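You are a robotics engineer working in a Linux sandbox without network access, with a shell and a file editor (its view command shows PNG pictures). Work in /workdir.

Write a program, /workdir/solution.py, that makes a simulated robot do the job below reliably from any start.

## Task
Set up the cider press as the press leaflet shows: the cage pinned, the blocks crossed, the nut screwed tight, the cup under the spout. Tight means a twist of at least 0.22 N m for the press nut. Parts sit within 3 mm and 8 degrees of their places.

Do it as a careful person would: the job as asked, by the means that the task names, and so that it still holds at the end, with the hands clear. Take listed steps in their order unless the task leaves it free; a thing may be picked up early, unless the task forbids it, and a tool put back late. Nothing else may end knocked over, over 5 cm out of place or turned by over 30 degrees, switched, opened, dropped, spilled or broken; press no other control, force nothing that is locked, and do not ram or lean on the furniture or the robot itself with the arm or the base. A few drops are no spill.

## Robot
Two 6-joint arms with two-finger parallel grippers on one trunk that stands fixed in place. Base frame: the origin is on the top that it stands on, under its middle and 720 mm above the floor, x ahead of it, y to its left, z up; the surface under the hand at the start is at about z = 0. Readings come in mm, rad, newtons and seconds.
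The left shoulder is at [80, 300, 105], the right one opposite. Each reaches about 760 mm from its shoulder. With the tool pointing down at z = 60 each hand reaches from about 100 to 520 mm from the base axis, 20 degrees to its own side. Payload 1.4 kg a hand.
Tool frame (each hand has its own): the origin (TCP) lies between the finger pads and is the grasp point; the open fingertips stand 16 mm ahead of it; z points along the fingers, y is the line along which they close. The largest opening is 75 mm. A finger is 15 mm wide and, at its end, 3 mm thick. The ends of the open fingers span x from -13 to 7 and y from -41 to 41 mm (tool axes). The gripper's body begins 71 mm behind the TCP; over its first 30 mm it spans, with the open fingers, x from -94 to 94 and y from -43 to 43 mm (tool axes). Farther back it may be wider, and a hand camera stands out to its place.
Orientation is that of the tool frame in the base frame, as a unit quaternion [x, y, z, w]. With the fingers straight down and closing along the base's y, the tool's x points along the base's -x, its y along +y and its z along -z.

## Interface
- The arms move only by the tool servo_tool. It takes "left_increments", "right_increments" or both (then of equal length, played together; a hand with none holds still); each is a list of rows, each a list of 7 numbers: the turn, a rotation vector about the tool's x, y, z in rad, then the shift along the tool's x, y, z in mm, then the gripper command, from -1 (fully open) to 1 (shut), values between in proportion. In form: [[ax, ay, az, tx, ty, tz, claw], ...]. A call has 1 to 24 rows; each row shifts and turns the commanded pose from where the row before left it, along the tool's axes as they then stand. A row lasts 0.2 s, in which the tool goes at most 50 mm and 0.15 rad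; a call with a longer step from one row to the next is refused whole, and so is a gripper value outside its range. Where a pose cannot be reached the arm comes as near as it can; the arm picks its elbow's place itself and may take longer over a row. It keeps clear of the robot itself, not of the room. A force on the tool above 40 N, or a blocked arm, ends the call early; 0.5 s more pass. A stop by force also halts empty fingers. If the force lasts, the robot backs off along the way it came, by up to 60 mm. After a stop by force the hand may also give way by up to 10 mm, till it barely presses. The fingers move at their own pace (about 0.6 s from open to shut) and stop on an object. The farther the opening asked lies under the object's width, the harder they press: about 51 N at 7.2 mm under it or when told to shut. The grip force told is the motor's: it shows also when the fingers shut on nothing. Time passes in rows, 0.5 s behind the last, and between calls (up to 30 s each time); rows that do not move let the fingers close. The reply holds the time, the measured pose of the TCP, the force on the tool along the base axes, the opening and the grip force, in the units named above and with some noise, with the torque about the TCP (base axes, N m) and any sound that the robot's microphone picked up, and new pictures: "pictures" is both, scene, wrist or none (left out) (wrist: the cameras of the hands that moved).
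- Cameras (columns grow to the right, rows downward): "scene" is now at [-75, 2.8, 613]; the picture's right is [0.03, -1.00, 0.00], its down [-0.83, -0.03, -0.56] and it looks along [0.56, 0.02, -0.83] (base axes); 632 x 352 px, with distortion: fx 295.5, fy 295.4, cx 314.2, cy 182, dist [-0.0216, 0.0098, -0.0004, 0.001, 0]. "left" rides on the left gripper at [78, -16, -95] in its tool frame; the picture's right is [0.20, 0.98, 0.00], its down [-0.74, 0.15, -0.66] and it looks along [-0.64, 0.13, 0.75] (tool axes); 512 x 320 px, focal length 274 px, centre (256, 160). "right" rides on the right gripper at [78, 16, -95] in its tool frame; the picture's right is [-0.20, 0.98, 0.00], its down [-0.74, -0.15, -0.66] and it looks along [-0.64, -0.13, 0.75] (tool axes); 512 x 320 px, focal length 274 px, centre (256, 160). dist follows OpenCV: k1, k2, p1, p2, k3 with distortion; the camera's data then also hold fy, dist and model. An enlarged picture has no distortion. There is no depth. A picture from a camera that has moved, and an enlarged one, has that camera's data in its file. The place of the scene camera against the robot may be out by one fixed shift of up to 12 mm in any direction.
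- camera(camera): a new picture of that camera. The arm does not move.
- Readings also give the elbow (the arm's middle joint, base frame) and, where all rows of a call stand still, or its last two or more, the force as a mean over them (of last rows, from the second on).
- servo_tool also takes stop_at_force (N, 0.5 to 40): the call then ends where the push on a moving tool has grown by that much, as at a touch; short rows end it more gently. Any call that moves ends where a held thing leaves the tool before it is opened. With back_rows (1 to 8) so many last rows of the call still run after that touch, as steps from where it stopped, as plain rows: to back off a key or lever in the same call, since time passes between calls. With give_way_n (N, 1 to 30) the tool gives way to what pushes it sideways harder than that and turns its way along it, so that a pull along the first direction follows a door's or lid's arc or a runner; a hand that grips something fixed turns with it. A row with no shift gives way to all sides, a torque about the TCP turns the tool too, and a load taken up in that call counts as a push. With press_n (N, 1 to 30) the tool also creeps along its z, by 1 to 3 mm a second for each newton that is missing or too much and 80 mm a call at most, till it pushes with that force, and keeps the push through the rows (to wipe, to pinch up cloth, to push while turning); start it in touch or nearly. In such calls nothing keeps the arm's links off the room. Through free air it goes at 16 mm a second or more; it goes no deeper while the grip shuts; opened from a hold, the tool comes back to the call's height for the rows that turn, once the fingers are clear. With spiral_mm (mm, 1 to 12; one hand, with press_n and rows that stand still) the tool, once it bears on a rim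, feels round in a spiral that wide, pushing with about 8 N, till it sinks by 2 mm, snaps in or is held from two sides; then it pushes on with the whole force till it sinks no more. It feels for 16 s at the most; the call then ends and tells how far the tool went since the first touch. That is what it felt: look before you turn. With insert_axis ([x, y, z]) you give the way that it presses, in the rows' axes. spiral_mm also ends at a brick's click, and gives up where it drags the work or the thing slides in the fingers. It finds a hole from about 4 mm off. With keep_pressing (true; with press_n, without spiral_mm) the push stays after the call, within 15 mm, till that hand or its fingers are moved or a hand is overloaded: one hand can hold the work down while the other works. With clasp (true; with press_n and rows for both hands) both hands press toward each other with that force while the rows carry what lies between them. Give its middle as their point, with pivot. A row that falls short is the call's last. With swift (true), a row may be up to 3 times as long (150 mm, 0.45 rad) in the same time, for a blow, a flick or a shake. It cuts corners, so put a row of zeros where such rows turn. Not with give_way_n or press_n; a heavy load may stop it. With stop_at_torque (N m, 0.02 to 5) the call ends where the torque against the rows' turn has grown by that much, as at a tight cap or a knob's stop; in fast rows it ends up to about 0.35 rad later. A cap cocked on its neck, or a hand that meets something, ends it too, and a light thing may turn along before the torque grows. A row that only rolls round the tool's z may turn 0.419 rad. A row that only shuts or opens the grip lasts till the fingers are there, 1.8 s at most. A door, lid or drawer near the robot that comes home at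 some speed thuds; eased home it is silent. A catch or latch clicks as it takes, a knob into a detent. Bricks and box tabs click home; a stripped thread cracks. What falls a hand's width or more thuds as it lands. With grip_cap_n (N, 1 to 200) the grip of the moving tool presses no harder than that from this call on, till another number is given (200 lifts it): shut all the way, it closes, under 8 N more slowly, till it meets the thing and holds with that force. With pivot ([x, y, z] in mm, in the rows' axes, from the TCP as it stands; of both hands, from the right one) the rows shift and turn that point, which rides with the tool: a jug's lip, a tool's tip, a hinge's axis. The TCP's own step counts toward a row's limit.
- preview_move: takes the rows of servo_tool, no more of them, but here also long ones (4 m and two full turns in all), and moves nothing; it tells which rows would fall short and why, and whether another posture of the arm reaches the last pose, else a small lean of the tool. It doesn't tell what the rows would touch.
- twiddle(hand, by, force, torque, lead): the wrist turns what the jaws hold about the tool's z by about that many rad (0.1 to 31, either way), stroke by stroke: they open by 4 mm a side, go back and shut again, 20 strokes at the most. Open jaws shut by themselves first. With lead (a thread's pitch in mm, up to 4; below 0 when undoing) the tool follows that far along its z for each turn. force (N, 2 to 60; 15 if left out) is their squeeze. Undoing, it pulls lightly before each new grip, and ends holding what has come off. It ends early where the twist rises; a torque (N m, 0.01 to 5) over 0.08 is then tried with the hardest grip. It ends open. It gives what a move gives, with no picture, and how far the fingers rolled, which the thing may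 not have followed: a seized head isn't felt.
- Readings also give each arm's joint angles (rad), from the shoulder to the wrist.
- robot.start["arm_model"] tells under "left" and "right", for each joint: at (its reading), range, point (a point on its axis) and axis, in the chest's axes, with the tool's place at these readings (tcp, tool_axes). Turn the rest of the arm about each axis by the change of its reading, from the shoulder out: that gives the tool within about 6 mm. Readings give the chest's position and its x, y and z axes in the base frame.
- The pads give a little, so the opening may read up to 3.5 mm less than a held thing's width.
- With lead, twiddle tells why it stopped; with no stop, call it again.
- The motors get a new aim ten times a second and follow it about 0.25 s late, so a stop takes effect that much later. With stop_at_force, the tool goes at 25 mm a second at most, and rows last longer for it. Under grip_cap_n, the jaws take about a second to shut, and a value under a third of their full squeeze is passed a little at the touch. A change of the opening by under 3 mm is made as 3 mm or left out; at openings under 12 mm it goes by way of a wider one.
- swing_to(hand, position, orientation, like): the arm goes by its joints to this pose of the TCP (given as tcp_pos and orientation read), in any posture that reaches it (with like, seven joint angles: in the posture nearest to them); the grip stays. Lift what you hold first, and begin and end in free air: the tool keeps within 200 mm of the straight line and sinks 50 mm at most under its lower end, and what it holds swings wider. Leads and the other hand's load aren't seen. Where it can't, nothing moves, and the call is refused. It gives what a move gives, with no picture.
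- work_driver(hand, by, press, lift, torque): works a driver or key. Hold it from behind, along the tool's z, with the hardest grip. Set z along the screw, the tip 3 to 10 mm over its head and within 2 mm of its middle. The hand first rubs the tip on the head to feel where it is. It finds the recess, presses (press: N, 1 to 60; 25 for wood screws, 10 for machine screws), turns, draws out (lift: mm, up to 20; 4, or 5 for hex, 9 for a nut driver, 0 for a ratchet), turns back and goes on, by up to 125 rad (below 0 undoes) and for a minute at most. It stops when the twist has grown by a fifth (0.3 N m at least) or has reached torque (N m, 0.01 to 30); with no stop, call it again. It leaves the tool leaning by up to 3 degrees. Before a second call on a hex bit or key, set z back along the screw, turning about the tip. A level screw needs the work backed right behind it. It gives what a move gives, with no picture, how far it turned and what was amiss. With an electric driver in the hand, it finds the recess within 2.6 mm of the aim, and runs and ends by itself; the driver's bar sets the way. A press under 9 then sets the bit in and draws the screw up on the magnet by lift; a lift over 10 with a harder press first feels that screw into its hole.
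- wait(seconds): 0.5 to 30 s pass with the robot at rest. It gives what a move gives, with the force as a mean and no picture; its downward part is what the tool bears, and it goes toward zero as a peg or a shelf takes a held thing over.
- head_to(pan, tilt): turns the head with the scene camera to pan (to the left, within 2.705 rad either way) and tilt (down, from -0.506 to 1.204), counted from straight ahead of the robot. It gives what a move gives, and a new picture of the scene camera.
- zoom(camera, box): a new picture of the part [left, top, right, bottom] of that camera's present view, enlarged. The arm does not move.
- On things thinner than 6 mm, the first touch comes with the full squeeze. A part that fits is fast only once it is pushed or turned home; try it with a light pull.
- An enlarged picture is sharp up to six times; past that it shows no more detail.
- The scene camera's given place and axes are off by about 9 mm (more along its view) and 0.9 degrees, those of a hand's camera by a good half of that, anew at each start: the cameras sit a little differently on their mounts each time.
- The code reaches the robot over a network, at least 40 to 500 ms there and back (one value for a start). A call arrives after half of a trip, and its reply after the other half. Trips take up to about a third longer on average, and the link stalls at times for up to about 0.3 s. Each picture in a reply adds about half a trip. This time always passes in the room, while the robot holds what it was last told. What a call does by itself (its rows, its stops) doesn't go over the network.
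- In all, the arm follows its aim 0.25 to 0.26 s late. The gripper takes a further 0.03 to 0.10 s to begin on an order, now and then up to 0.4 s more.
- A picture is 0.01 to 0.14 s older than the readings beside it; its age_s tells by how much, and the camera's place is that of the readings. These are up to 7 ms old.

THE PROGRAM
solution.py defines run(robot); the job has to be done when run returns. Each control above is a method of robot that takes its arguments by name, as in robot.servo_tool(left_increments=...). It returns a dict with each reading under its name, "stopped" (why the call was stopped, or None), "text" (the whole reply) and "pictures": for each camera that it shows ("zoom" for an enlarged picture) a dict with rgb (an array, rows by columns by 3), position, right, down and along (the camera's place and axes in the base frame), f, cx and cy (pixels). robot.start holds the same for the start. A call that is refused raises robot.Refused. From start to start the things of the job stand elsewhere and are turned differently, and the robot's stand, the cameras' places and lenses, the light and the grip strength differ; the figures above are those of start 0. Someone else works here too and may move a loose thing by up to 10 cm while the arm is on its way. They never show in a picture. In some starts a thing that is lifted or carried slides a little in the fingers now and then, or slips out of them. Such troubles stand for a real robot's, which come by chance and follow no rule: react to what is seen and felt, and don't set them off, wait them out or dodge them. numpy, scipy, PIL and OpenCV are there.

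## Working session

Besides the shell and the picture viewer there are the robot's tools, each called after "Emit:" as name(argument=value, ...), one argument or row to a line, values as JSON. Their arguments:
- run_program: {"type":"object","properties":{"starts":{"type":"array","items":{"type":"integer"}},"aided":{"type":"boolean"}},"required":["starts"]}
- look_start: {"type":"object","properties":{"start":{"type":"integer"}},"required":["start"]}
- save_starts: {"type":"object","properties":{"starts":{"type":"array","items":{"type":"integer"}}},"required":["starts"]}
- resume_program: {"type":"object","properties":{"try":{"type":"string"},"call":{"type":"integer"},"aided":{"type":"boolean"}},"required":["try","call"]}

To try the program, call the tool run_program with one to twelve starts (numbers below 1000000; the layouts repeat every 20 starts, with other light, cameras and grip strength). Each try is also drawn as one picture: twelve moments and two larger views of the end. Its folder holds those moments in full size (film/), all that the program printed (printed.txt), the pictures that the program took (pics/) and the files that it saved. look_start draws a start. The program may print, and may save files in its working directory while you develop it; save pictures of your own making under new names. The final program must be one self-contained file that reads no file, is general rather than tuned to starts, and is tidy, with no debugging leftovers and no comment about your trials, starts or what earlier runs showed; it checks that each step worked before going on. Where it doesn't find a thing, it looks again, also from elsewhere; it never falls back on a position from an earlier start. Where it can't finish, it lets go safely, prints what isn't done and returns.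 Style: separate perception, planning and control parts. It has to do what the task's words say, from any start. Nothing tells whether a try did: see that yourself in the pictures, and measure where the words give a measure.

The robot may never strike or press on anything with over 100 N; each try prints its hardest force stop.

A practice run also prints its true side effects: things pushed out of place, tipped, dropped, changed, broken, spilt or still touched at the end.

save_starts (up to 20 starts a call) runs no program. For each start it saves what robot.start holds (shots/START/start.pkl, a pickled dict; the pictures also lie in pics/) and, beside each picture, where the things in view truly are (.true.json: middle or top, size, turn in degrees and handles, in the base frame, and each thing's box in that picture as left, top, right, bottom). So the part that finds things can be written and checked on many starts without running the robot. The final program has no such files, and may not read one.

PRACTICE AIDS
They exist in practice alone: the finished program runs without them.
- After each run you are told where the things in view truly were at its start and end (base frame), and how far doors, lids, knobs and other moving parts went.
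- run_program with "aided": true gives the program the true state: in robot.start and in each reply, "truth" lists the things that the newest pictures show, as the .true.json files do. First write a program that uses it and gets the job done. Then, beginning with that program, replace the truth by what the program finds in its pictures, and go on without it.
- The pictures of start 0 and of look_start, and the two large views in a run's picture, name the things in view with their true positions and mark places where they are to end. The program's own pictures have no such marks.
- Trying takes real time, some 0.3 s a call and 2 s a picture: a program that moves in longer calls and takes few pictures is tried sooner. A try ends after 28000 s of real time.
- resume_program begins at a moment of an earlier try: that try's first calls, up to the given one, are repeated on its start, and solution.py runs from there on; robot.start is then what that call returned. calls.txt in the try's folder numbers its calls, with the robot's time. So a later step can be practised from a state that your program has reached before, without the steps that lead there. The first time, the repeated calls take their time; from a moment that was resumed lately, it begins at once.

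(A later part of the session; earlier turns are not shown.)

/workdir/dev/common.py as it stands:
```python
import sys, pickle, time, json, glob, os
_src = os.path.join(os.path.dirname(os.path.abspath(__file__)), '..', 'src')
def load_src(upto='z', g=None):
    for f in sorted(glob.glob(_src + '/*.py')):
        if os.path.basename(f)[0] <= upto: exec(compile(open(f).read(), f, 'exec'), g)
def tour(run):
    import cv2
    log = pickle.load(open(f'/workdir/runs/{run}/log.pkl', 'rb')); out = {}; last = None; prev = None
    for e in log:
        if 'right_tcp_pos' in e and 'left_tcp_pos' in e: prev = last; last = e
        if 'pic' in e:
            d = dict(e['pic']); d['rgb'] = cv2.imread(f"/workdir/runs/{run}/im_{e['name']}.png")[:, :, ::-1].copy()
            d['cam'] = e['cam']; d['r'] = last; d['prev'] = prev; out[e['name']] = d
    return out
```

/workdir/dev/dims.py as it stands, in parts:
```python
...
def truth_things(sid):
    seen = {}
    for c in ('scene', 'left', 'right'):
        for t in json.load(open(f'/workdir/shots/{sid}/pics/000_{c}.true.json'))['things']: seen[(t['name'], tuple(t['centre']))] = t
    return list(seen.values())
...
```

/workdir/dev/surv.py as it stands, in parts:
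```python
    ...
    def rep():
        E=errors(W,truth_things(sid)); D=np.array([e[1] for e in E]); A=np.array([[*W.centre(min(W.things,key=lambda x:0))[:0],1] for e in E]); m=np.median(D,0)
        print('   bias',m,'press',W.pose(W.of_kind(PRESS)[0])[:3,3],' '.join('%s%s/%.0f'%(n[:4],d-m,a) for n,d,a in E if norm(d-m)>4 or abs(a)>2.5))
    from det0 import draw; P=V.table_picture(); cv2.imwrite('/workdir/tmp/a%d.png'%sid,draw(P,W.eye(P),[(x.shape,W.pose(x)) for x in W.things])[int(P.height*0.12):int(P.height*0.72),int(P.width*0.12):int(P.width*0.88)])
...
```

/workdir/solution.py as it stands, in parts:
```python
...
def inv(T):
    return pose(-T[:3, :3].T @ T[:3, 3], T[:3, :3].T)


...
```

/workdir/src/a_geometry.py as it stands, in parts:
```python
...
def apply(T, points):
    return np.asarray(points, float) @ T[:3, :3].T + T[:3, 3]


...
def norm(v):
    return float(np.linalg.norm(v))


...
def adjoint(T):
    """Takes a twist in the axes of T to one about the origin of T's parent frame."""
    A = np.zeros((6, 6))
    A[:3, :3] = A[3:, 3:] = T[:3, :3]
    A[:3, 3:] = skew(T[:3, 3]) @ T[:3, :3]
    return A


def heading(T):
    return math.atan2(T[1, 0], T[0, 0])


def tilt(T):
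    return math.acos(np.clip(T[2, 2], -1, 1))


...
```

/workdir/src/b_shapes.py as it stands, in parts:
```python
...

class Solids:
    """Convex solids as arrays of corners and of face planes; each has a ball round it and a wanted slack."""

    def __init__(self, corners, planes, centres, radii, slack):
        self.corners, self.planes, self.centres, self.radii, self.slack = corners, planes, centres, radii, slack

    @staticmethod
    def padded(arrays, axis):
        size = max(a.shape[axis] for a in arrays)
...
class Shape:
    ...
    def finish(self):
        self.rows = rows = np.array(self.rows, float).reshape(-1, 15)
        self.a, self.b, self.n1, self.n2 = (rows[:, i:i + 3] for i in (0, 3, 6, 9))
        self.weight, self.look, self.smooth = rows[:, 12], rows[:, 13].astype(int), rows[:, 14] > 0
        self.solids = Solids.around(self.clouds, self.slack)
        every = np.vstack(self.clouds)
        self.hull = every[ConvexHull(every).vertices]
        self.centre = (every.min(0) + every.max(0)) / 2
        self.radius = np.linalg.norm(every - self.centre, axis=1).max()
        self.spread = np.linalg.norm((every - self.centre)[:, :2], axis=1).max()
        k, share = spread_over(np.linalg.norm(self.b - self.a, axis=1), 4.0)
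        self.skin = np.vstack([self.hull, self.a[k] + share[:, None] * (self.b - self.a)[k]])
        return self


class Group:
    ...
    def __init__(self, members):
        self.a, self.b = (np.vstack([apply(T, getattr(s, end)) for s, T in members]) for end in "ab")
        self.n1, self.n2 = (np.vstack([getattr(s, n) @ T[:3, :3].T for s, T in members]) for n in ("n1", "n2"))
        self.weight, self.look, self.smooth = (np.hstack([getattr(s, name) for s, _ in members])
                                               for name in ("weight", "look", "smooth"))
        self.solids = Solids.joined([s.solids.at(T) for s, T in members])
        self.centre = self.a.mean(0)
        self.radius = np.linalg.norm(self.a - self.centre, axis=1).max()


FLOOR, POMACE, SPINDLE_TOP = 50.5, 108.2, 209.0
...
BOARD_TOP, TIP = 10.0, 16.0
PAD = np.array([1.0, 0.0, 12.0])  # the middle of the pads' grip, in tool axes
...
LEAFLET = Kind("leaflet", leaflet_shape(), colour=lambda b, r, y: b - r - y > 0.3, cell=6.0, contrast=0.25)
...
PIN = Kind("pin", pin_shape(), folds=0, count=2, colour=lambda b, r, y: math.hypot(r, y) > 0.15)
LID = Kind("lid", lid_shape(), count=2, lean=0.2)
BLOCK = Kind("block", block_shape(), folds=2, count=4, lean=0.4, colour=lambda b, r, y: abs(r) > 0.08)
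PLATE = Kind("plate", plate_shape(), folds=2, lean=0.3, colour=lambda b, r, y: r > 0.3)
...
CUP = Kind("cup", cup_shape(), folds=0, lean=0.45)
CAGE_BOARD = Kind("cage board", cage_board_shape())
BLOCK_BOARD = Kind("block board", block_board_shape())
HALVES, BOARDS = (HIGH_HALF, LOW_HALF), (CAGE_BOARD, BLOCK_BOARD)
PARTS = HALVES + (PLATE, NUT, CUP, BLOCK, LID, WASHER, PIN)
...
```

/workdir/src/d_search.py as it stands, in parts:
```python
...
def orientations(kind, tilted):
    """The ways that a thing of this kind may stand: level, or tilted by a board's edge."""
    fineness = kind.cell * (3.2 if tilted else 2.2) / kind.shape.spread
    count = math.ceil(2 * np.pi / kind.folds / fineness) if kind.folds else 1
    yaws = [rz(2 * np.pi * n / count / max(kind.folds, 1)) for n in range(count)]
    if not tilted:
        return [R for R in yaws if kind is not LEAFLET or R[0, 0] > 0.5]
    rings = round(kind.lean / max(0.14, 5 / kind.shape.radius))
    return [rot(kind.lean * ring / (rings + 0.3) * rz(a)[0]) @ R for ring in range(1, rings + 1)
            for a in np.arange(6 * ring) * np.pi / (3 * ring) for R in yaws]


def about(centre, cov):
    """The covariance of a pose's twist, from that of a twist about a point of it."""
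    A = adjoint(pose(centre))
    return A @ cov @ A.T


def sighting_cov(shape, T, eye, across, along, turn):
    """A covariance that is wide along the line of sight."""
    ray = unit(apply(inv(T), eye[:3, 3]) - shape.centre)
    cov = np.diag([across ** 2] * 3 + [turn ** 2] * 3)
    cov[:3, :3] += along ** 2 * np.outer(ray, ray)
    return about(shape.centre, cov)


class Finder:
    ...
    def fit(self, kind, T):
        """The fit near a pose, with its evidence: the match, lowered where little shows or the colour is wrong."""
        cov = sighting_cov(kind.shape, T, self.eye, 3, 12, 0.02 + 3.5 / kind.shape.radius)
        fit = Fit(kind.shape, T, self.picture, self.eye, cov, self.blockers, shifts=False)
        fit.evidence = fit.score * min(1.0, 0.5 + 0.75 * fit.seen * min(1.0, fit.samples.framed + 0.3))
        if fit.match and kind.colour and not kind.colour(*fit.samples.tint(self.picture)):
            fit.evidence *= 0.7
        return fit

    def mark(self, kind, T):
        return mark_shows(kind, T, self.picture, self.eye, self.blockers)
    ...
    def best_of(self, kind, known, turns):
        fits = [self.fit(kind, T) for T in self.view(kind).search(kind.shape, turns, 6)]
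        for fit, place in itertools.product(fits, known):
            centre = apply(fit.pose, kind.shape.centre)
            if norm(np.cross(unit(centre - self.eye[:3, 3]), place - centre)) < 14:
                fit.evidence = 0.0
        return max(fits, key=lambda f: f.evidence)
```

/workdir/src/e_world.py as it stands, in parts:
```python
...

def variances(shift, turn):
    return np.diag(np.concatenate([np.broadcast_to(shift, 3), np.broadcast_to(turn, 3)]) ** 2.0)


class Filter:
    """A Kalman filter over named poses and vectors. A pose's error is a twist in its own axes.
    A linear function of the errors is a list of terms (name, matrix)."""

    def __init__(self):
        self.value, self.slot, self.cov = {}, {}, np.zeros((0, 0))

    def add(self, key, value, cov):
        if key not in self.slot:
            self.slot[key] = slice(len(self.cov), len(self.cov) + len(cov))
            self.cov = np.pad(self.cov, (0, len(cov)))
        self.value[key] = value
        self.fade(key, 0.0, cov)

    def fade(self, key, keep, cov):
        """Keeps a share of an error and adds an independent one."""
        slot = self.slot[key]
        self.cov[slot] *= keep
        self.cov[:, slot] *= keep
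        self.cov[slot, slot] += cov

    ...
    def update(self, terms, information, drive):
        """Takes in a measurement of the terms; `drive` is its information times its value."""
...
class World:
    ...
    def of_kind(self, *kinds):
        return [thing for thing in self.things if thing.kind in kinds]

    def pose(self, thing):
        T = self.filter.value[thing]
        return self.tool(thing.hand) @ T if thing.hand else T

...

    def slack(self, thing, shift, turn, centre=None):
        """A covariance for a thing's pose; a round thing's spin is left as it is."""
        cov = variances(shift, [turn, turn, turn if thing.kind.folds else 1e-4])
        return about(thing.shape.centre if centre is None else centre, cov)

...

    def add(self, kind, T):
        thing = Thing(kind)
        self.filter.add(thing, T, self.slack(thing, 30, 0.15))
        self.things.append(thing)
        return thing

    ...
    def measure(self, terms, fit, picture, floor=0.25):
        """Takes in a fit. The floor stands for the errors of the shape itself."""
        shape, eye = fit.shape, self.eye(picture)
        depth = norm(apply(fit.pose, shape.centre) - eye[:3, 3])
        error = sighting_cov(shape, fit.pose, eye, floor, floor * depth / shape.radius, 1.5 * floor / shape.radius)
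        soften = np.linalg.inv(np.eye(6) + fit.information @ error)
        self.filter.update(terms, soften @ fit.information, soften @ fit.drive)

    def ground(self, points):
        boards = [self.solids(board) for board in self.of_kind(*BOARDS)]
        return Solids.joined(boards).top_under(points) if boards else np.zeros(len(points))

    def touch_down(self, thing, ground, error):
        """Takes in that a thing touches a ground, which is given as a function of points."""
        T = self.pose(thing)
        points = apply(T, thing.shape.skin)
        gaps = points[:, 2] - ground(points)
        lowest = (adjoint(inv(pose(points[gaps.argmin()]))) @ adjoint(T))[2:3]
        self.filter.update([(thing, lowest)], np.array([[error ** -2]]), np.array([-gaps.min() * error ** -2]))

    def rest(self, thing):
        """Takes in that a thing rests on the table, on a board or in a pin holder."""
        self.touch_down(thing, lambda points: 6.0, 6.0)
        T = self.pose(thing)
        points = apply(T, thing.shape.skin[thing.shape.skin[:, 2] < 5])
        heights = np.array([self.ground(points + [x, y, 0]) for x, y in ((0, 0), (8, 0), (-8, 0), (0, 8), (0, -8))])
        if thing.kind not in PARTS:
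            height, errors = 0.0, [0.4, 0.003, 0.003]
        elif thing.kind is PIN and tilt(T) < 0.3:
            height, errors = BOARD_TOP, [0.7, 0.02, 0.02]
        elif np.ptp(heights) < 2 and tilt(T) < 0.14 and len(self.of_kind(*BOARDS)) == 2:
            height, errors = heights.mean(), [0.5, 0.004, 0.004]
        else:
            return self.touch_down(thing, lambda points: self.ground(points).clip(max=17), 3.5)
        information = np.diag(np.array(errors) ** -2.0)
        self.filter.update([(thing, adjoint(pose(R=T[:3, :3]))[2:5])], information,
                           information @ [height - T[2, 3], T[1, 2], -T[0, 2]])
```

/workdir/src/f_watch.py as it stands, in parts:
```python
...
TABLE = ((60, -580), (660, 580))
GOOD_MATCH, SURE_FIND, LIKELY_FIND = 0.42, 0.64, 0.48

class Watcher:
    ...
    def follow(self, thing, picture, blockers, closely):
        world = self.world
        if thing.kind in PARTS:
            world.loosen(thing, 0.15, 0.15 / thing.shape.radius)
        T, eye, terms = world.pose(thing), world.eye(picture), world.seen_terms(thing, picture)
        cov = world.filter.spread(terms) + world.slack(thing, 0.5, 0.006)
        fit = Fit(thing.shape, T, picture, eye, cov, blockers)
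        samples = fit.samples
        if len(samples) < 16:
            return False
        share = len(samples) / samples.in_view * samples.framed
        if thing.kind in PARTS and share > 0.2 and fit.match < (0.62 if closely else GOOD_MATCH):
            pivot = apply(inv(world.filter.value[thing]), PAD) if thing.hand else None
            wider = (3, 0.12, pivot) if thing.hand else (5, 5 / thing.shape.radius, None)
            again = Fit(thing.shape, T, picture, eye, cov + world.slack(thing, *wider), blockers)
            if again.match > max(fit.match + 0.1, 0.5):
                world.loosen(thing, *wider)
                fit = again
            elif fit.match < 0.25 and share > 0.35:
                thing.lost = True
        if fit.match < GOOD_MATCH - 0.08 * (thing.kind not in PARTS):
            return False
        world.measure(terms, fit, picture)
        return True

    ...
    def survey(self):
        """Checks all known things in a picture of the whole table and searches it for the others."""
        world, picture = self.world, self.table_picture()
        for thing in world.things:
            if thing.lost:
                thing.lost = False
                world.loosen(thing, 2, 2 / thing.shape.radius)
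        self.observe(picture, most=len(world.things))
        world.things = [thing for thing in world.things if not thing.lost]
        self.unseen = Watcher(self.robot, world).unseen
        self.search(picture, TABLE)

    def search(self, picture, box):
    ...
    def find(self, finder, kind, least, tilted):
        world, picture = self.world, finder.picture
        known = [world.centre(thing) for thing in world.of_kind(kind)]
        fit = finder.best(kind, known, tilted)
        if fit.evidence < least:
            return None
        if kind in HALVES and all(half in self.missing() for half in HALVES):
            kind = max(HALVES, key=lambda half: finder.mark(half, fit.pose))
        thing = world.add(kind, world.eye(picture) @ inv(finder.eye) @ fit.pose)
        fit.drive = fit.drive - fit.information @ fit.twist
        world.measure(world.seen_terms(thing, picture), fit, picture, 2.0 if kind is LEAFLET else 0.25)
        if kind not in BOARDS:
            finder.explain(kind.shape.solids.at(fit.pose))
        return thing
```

View /workdir/tmp/m.png

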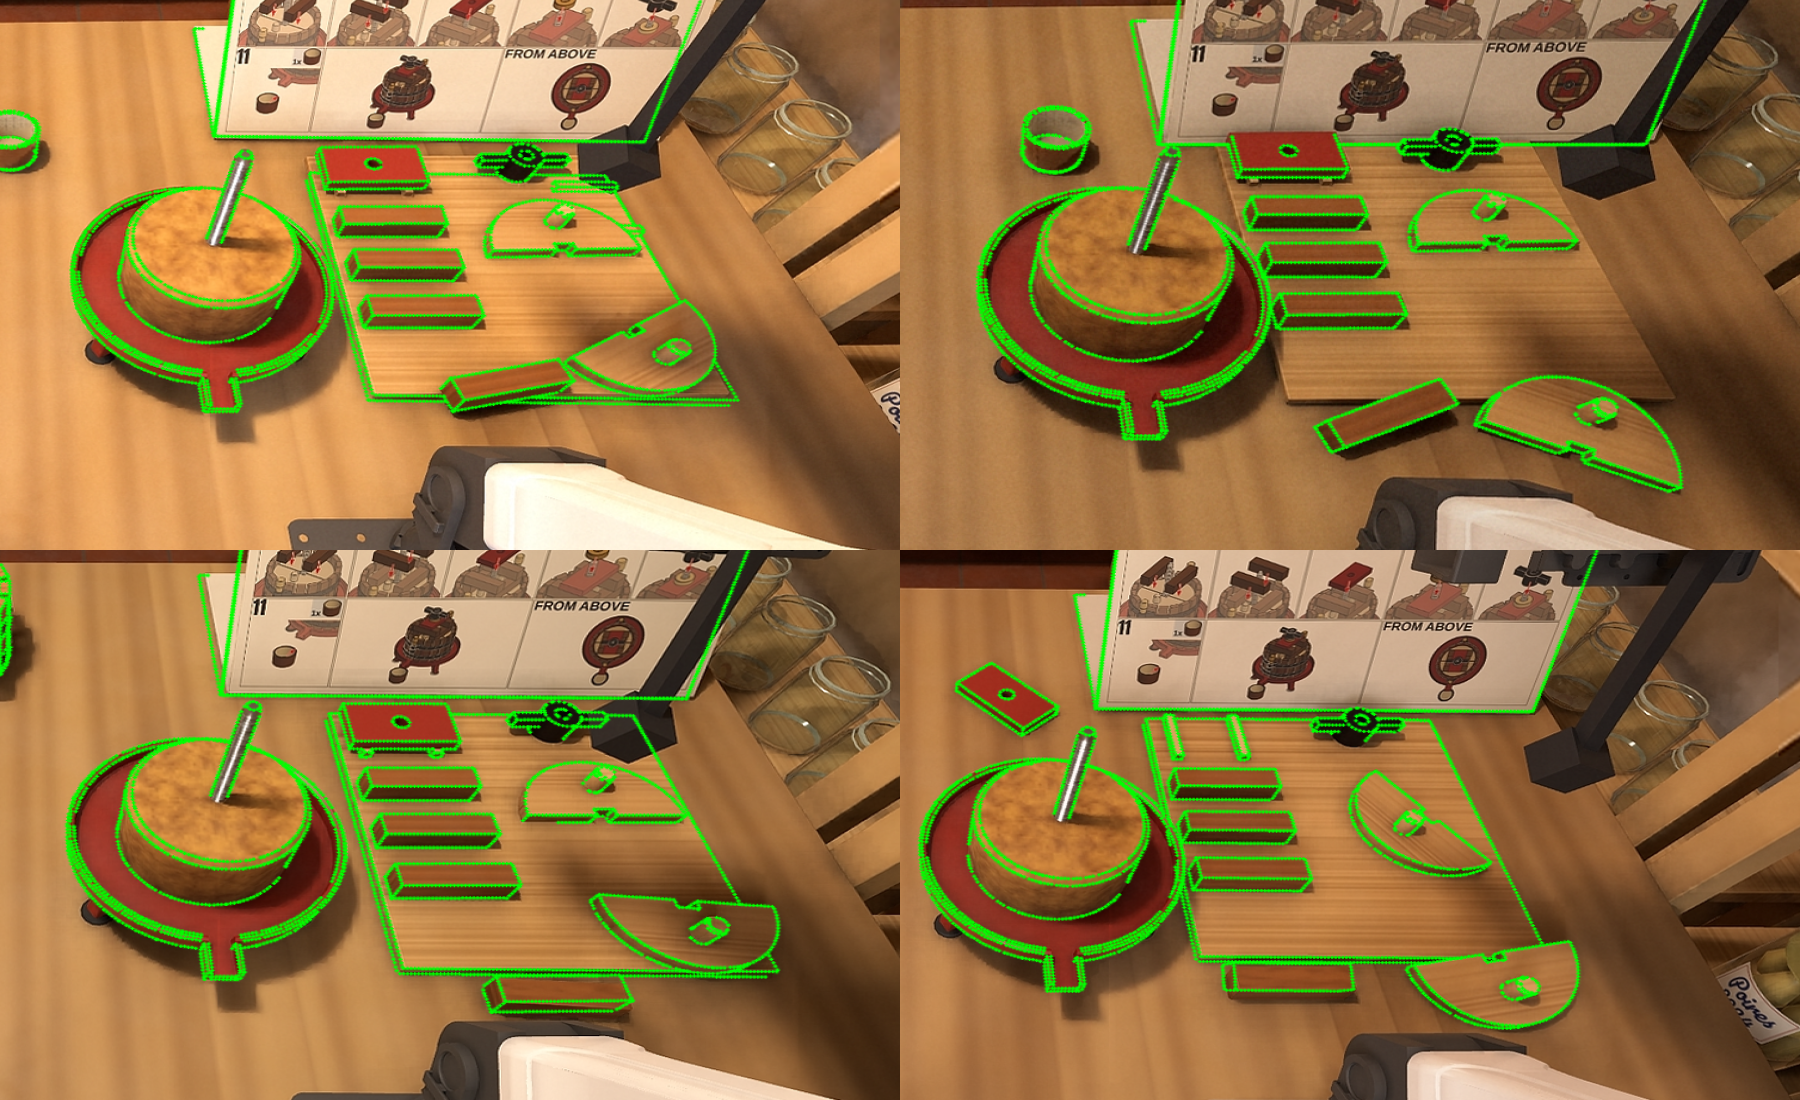

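```bash
cd /workdir; python - <<'E'
s=open('src/b_shapes.py').read()
s=s.replace("        self.spread = np.linalg.norm((every - self.centre)[:, :2], axis=1).max()\n","        self.levers = levers(every - self.centre)\n")
s=s.replace("        self.radius = np.linalg.norm(self.a - self.centre, axis=1).max()\n","        self.radius = np.linalg.norm(self.a - self.centre, axis=1).max()\n        self.levers = levers(self.a - self.centre)\n")
s=s.replace("class Solids:",'''def levers(points):
    """How far the points reach from each axis."""
    return np.sqrt(((points ** 2).sum(1)[:, None] - points ** 2).max(0))


class Solids:''',1)
s=s.replace('folds=2, count=4, lean=0.4','folds=2, count=4, lean=0.26')
open('src/b_shapes.py','w').write(s)
d=open('src/d_search.py').read()
d=d.replace("kind.shape.spread","kind.shape.levers[2]")
d=d.replace("cov = np.diag([across ** 2] * 3 + [turn ** 2] * 3)","cov = variances(across, turn)")
d=d.replace("def about(",'''def variances(shift, turn):
    return np.diag(np.concatenate([np.broadcast_to(shift, 3), np.broadcast_to(turn, 3)]) ** 2.0)


def about(''')
d=d.replace("        cov = sighting_cov(kind.shape, T, self.eye, 3, 12, 0.02 + 3.5 / kind.shape.radius)\n","        turn = 0.02 + 3.5 / kind.shape.radius if kind in PARTS else [0.01, 0.01, 0.03]\n        cov = sighting_cov(kind.shape, T, self.eye, 3 if kind in PARTS else 5, 12, turn)\n")
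d=d.replace("            fit.evidence *= 0.7\n","            fit.evidence *= 0.7\n        if kind.lean and tilt(fit.pose) < 1:\n            fit.evidence -= 0.07 * (tilt(fit.pose) / kind.lean) ** 2\n")
d=d.replace("search(kind.shape, turns, 6)]","search(kind.shape, turns, 14 if kind in BOARDS else 7)]")
open('src/d_search.py','w').write(d)
s=open('src/e_world.py').read()
a=s.index('def variances'); b=s.index('class Filter')
s=s[:a]+s[b:]
a=s.index('    def slack('); b=s.index('    def add(self, kind')
s=s[:a]+'''    def slack(self, thing, shift, turn=None):
        """A covariance for a thing's pose; a held thing turns about the pads. A round thing's spin is left as it is."""
        turn = shift / thing.shape.levers if turn is None else np.full(3, turn)
        pivot = apply(inv(self.filter.value[thing]), PAD) if thing.hand else thing.shape.centre
        return about(pivot, variances(shift, turn * [1, 1, 1 if thing.kind.folds else 1e-3]))

    def loosen(self, thing, shift, turn=None):
        self.filter.fade(thing, 1.0, self.slack(thing, shift, turn))

'''+s[b:]
s=s.replace("1.5 * floor / shape.radius)","1.5 * floor / shape.levers)")
a=s.index('    def rest(self, thing):')
s=s[:a]+'''    def rest(self, thing):
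        """Takes in that a thing rests on the table, on a board or in a pin holder."""
        self.touch_down(thing, lambda points: 6.0, 8.0)
        T = self.pose(thing)
        points = apply(T, thing.shape.skin[thing.shape.skin[:, 2] < 5])
        heights = np.array([self.ground(points + [x, y, 0]) for x, y in ((0, 0), (8, 0), (-8, 0), (0, 8), (0, -8))])
        if thing.kind not in PARTS:
            height, errors = 0.0, [0.3, 0.002, 0.002]
        elif thing.kind is PIN and tilt(T) < 0.3:
            height, errors = BOARD_TOP, [1.0, 0.02, 0.02]
        elif np.ptp(heights) < 2 and tilt(T) < 0.14:
            height, errors = heights.mean(), [4.0, 0.012, 0.012]
        else:
            return self.touch_down(thing, lambda points: self.ground(points).clip(max=17), 5.0)
        information = np.diag(np.array(errors) ** -2.0)
        self.filter.update([(thing, adjoint(pose(R=T[:3, :3]))[2:5])], information,
                           information @ [height - T[2, 3], T[1, 2], -T[0, 2]])
'''
open('src/e_world.py','w').write(s)
s=open('src/f_watch.py').read()
s=s.replace("world.loosen(thing, 0.15, 0.15 / thing.shape.radius)","world.loosen(thing, 0.15)").replace("world.loosen(thing, 2, 2 / thing.shape.radius)","world.loosen(thing, 2)")
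s=s.replace("world.slack(thing, 0.5, 0.006)","world.slack(thing, 0.5)")
s=s.replace("""            pivot = apply(inv(world.filter.value[thing]), PAD) if thing.hand else None
            wider = (3, 0.12, pivot) if thing.hand else (5, 5 / thing.shape.radius, None)
""","""            wider = (3, 0.12) if thing.hand else (4, None)
""")
s=s.replace("2.0 if kind is LEAFLET else 0.25)","MODEL_ERROR.get(kind, 0.25))").replace("        world.measure(terms, fit, picture)\n        return True","        world.measure(terms, fit, picture, MODEL_ERROR.get(thing.kind, 0.25))\n        return True")
s=s.replace("GOOD_MATCH, SURE","MODEL_ERROR = {LEAFLET: 3.0, CAGE_BOARD: 1.2, BLOCK_BOARD: 2.5, CUP: 0.4}\nGOOD_MATCH, SURE",1)
open('src/f_watch.py','w').write(s)
t=open('dev/surv.py').read()
t=t.replace("if norm(d-m)>4 or abs(a)>2.5","if abs((d-m)[2])>3 or abs(a)>4").replace("[:3,3],' '.join","[:3,3],'bb',[(W.pose(b)[:2,3]-m[:2],round(np.degrees(heading(W.pose(b))))) for b in W.of_kind(BLOCK_BOARD)],[t['centre'][:2] for t in truth_things(sid) if t['name']=='block board'],' '.join")
open('dev/surv.py','w').write(t)
E
(python dev/surv.py 0 1 4 6 8 10 > tmp/o1.txt &  python dev/surv.py 7 9 13 11 12 14 > tmp/o2.txt; wait); cat tmp/o1.txt tmp/o2.txt
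```

```text
-- 0 13.8s missing [] unseen 141
   bias [ 7.5 -0.7 -0.4] press [ 248.4 -104.9    0.1] bb [(array([ 283.9, -371.1]), 2)] [] low-[2.  1.6 3.5]/-0
-- 1 14.4s missing [] unseen 131
   bias [-7.1 13.3 -0.3] press [ 284.2 -143.     0.1] bb [(array([ 342.1, -433.4]), 4)] [] bloc[-0.3  0.2  4.2]/-4 bloc[ 2.9 -3.7 -3.1]/0 bloc[ 3.  -3.4 -3.4]/0 bloc[ 3.7 -3.2 -3.3]/0 nut[ 3.9  0.4 -3.2]/1
-- 4 10.2s missing [] unseen 148
   bias [18.4 -0.6 -0.6] press [ 309.9 -155.7    0.1] bb [(array([ 334.5, -419.3]), -1)] [[339.0, -420.0]] bloc[ 0.7 -3.3 -3.5]/1 bloc[ 2.2 -2.7 -3.6]/0 bloc[ 2.7 -2.2 -3.6]/0 nut[ 3.9 -3.5 -3.3]/2
-- 6 6.8s missing [] unseen 139
   bias [-5.4 -8.2 -0.3] press [ 285.9 -113.2    0.1] bb [(array([ 344.7, -389.2]), -2)] [[348.0, -389.0]] bloc[ 1.2 -2.8 -3.6]/0 bloc[ 2.4 -3.1 -4.5]/0 nut[ 3.1 -5.4 -4.6]/3
-- 8 7.8s missing [] unseen 144
   bias [ 7.2  1.9 -0.4] press [ 298.9 -153.     0.1] bb [(array([ 326.8, -430.5]), -1)] [] bloc[-0.1  1.1  1.6]/-86 bloc[-0.7 -2.8 -3.6]/0 bloc[ 0.1 -3.3 -3.6]/0 wash[4.7 0.7 3.1]/2
-- 10 6.2s missing [] unseen 143
   bias [ 3.9  0.6 -0.5] press [ 296.8 -155.3    0.1] bb [(array([ 357.7, -405.2]), 1)] [[356.0, -406.0]] bloc[-0.3  0.1  2.8]/5 bloc[ 4.6 -2.8 -3.2]/0 bloc[ 5.2 -2.3 -3.8]/0 bloc[ 6.4 -2.1 -4.5]/0 nut[ 8.8 -2.2 -3.8]/2
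-- 7 9.9s missing ['block'] unseen 141
   bias [-13.1  13.7  -0.6] press [ 277.6 -141.1    0.1] bb [(array([ 353. , -404.8]), 0)] [[356.0, -406.0]] bloc[ 80.6 122.8   8. ]/12 bloc[ 0.1 -1.9 -3.6]/0 bloc[ 0.7 -2.  -3.6]/0
-- 9 6.2s missing ['block board'] unseen 152
   bias [ 6.3 -1.9 -1.8] press [ 294.9 -156.1    0. ] bb [] [[356.0, -406.0]] lid[ 1.2 -5.5 -8. ]/0 bloc[ 0.7 -3.6 -7.3]/0 bloc[ 1.4 -3.6 -7.2]/0 plat[ 1.5 -3.7 -6.7]/0 nut[ 2.6 -6.3 -8.3]/0
-- 13 12.2s missing ['low-eyed half'] unseen 143
   bias [ 4.  17.1 -0.7] press [ 295.7 -137.5    0.1] bb [(array([ 334.4, -414.1]), 0)] [[336.0, -415.0]] bloc[ 2.2 -2.5 -3.6]/0
-- 11 8.3s missing [] unseen 135
   bias [ -3.2 -12.6  -0.1] press [ 287.6 -118.     0.1] bb [(array([ 351.7, -356. ]), 0)] [[356.0, -356.0]] bloc[1.  1.2 2.3]/-70 bloc[-0.2 -2.5 -3.5]/0 bloc[ 0.2 -2.9 -3.5]/0
-- 12 7.8s missing [] unseen 140
   bias [-14.2 -12.9  -0.2] press [ 276.9 -167.8    0.1] bb [(array([ 350.5, -408.9]), 0)] [[353.0, -409.0]] bloc[ 0.7 -2.3 -3.2]/0 bloc[ 1.2 -3.2 -3.3]/0
-- 14 9.3s missing [] unseen 130
   bias [  4.5 -12.8  -0.9] press [ 297.6 -166.6    0.1] bb [(array([ 334.3, -419.8]), 0)] [[340.0, -421.0]] plat[-0.1 -3.8  3.3]/1 nut[-2.5 -3.8 -0.7]/4
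```

```bash
cd /workdir; wc -l src/*.py dev/*.py; cat src/a_geometry.py
```

```text
   164 src/a_geometry.py
   428 src/b_shapes.py
   254 src/c_vision.py
   177 src/d_search.py
   232 src/e_world.py
   178 src/f_watch.py
    13 dev/armfit.py
    39 dev/armfit2.py
    50 dev/cal2.py
    19 dev/cal3.py
    12 dev/cal4.py
    14 dev/common.py
    31 dev/cup.py
    33 dev/det0.py
    70 dev/dims.py
    67 dev/explore.py
    50 dev/fing.py
     2 dev/ident.py
    66 dev/kin.py
    20 dev/lag.py
    13 dev/lag2.py
    14 dev/lag3.py
    14 dev/mont.py
    20 dev/ov.py
    31 dev/surv.py
  2011 total
"""Sets up the cider press as its leaflet shows.

The file has these parts: geometry, shapes, perception, planning, control and the job itself.
Lengths are in mm and angles in rad. A pose is a 4 x 4 matrix; a twist is (shift, turn).
"""
import functools
import itertools
import math

import cv2
import numpy as np
from scipy.spatial import ConvexHull
from scipy.spatial.transform import Rotation

# ======================================================================================
# Geometry and arm kinematics
# ======================================================================================

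SIDE = {"left": 1, "right": -1}
JOINT_LOW = np.array([-2.583, -1.535, 0.035, -1.535, 0.035, -2.059])
JOINT_HIGH = np.array([3.019, 2.059, 3.054, 1.535, 3.106, 2.059])
UPPER_ARM, FOREARM, FOREARM_BEND, WRIST = 264.0, 252.24, 0.2402, 74.0
TCP_FROM_WRIST = np.array([44.0, 0.0, 166.2])
UP = np.array([0.0, 0.0, 1.0])


def rot(vector):
    return cv2.Rodrigues(np.array(vector, float))[0]


def rotvec(R):
    return Rotation.from_matrix(R).as_rotvec()


def rx(a):
    c, s = math.cos(a), math.sin(a)
    return np.array([[1, 0, 0], [0, c, -s], [0, s, c]])


def ry(a):
    c, s = math.cos(a), math.sin(a)
    return np.array([[c, 0, s], [0, 1, 0], [-s, 0, c]])


def rz(a):
    c, s = math.cos(a), math.sin(a)
    return np.array([[c, -s, 0], [s, c, 0], [0, 0, 1]])


def pose(p=(0, 0, 0), R=None):
    T = np.eye(4)
    T[:3, 3] = p
    if R is not None:
        T[:3, :3] = R
    return T


def inv(T):
    return pose(-T[:3, :3].T @ T[:3, 3], T[:3, :3].T)


def apply(T, points):
    return np.asarray(points, float) @ T[:3, :3].T + T[:3, 3]


def unit(v):
    v = np.asarray(v, float)
    return v / (np.linalg.norm(v, axis=-1, keepdims=True) + 1e-12)


def norm(v):
    return float(np.linalg.norm(v))


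def skew(v):
    return np.array([[0, -v[2], v[1]], [v[2], 0, -v[0]], [-v[1], v[0], 0]])


def wrap(a):
    return (a + np.pi) % (2 * np.pi) - np.pi


def moved(T, twist):
    """The pose after a twist in its own axes."""
    return T @ pose(twist[:3], rot(twist[3:]))


def twist_between(A, B):
    D = inv(A) @ B
    return np.concatenate([D[:3, 3], rotvec(D[:3, :3])])


def shifted(T, shift):
    """The pose after a shift along the base axes."""
    return pose(T[:3, 3] + shift, T[:3, :3])


def adjoint(T):
    """Takes a twist in the axes of T to one about the origin of T's parent frame."""
    A = np.zeros((6, 6))
    A[:3, :3] = A[3:, 3:] = T[:3, :3]
    A[:3, 3:] = skew(T[:3, 3]) @ T[:3, :3]
    return A


def heading(T):
    return math.atan2(T[1, 0], T[0, 0])


def tilt(T):
    return math.acos(np.clip(T[2, 2], -1, 1))


def tool_pose(p, yaw=0.0, lean=0.0):
    """Fingers down, leaning by `lean` toward the heading `yaw`; the camera is on the near side."""
    return pose(p, rz(yaw) @ ry(np.pi - lean))


def link_frames(hand, q):
    """The frames of the six joints and of the tool."""
    s = SIDE[hand]
    frames = [pose([60, 300 * s, 105], rz(-s * q[0]))]
    for p, R in (([20, 0, 0], ry(q[1])), ([0, 0, UPPER_ARM], ry(q[2])), ([-60, 0, 245], ry(q[3])),
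                 ([0, 0, WRIST], rx(-s * (q[4] - np.pi / 2))), ([0, 0, 0], rz(-s * q[5])), (TCP_FROM_WRIST, None)):
        frames.append(frames[-1] @ pose(p, R))
    return frames


def joint_twists(hand, frames):
    """6 x 6: the twist about the base origin that each joint gives per rad."""
    s = SIDE[hand]
    axes = np.array([F[:3, k] * sign for F, k, sign in zip(frames, (2, 1, 1, 1, 0, 2), (-s, 1, 1, 1, -s, -s))])
    return np.vstack([np.cross([F[:3, 3] for F in frames[:6]], axes).T, axes.T])


def forward(hand, q):
    return link_frames(hand, q)[-1]


def inverse(hand, T):
    """The joint angles (elbow up) for a tool pose, or None beyond the arm's length."""
    s = SIDE[hand]
    wrist = T[:3, 3] - T[:3, :3] @ TCP_FROM_WRIST - [60, 300 * s, 105]
    swing = math.atan2(wrist[1], wrist[0])
    R = rz(-swing) @ T[:3, :3]
    pitch = math.atan2(R[0, 2], R[2, 2])
    pitch += 2 * np.pi * (pitch < -1)
    out = math.hypot(wrist[0], wrist[1]) - 20 - WRIST * math.sin(pitch)
    high = wrist[2] - WRIST * math.cos(pitch)
    cosine = (out ** 2 + high ** 2 - UPPER_ARM ** 2 - FOREARM ** 2) / (2 * UPPER_ARM * FOREARM)
    if abs(cosine) > 1:
        return None
    bend = math.acos(cosine)
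    shoulder = math.atan2(out, high) - math.atan2(FOREARM * math.sin(bend), UPPER_ARM + FOREARM * cosine)
    elbow = bend + FOREARM_BEND
    return np.array([-s * swing, shoulder, elbow, pitch - shoulder - elbow,
                     np.pi / 2 + s * math.asin(max(-1, min(1, R[1, 2]))), -s * math.atan2(R[1, 0], R[1, 1])])


def joint_room(q):
    """How far a posture is from the joints' ends and from the stretched arm."""
    if q is None:
        return -1.0
    return min((q - JOINT_LOW).min(), (JOINT_HIGH - q).min(), q[2] - FOREARM_BEND - 0.25)
```

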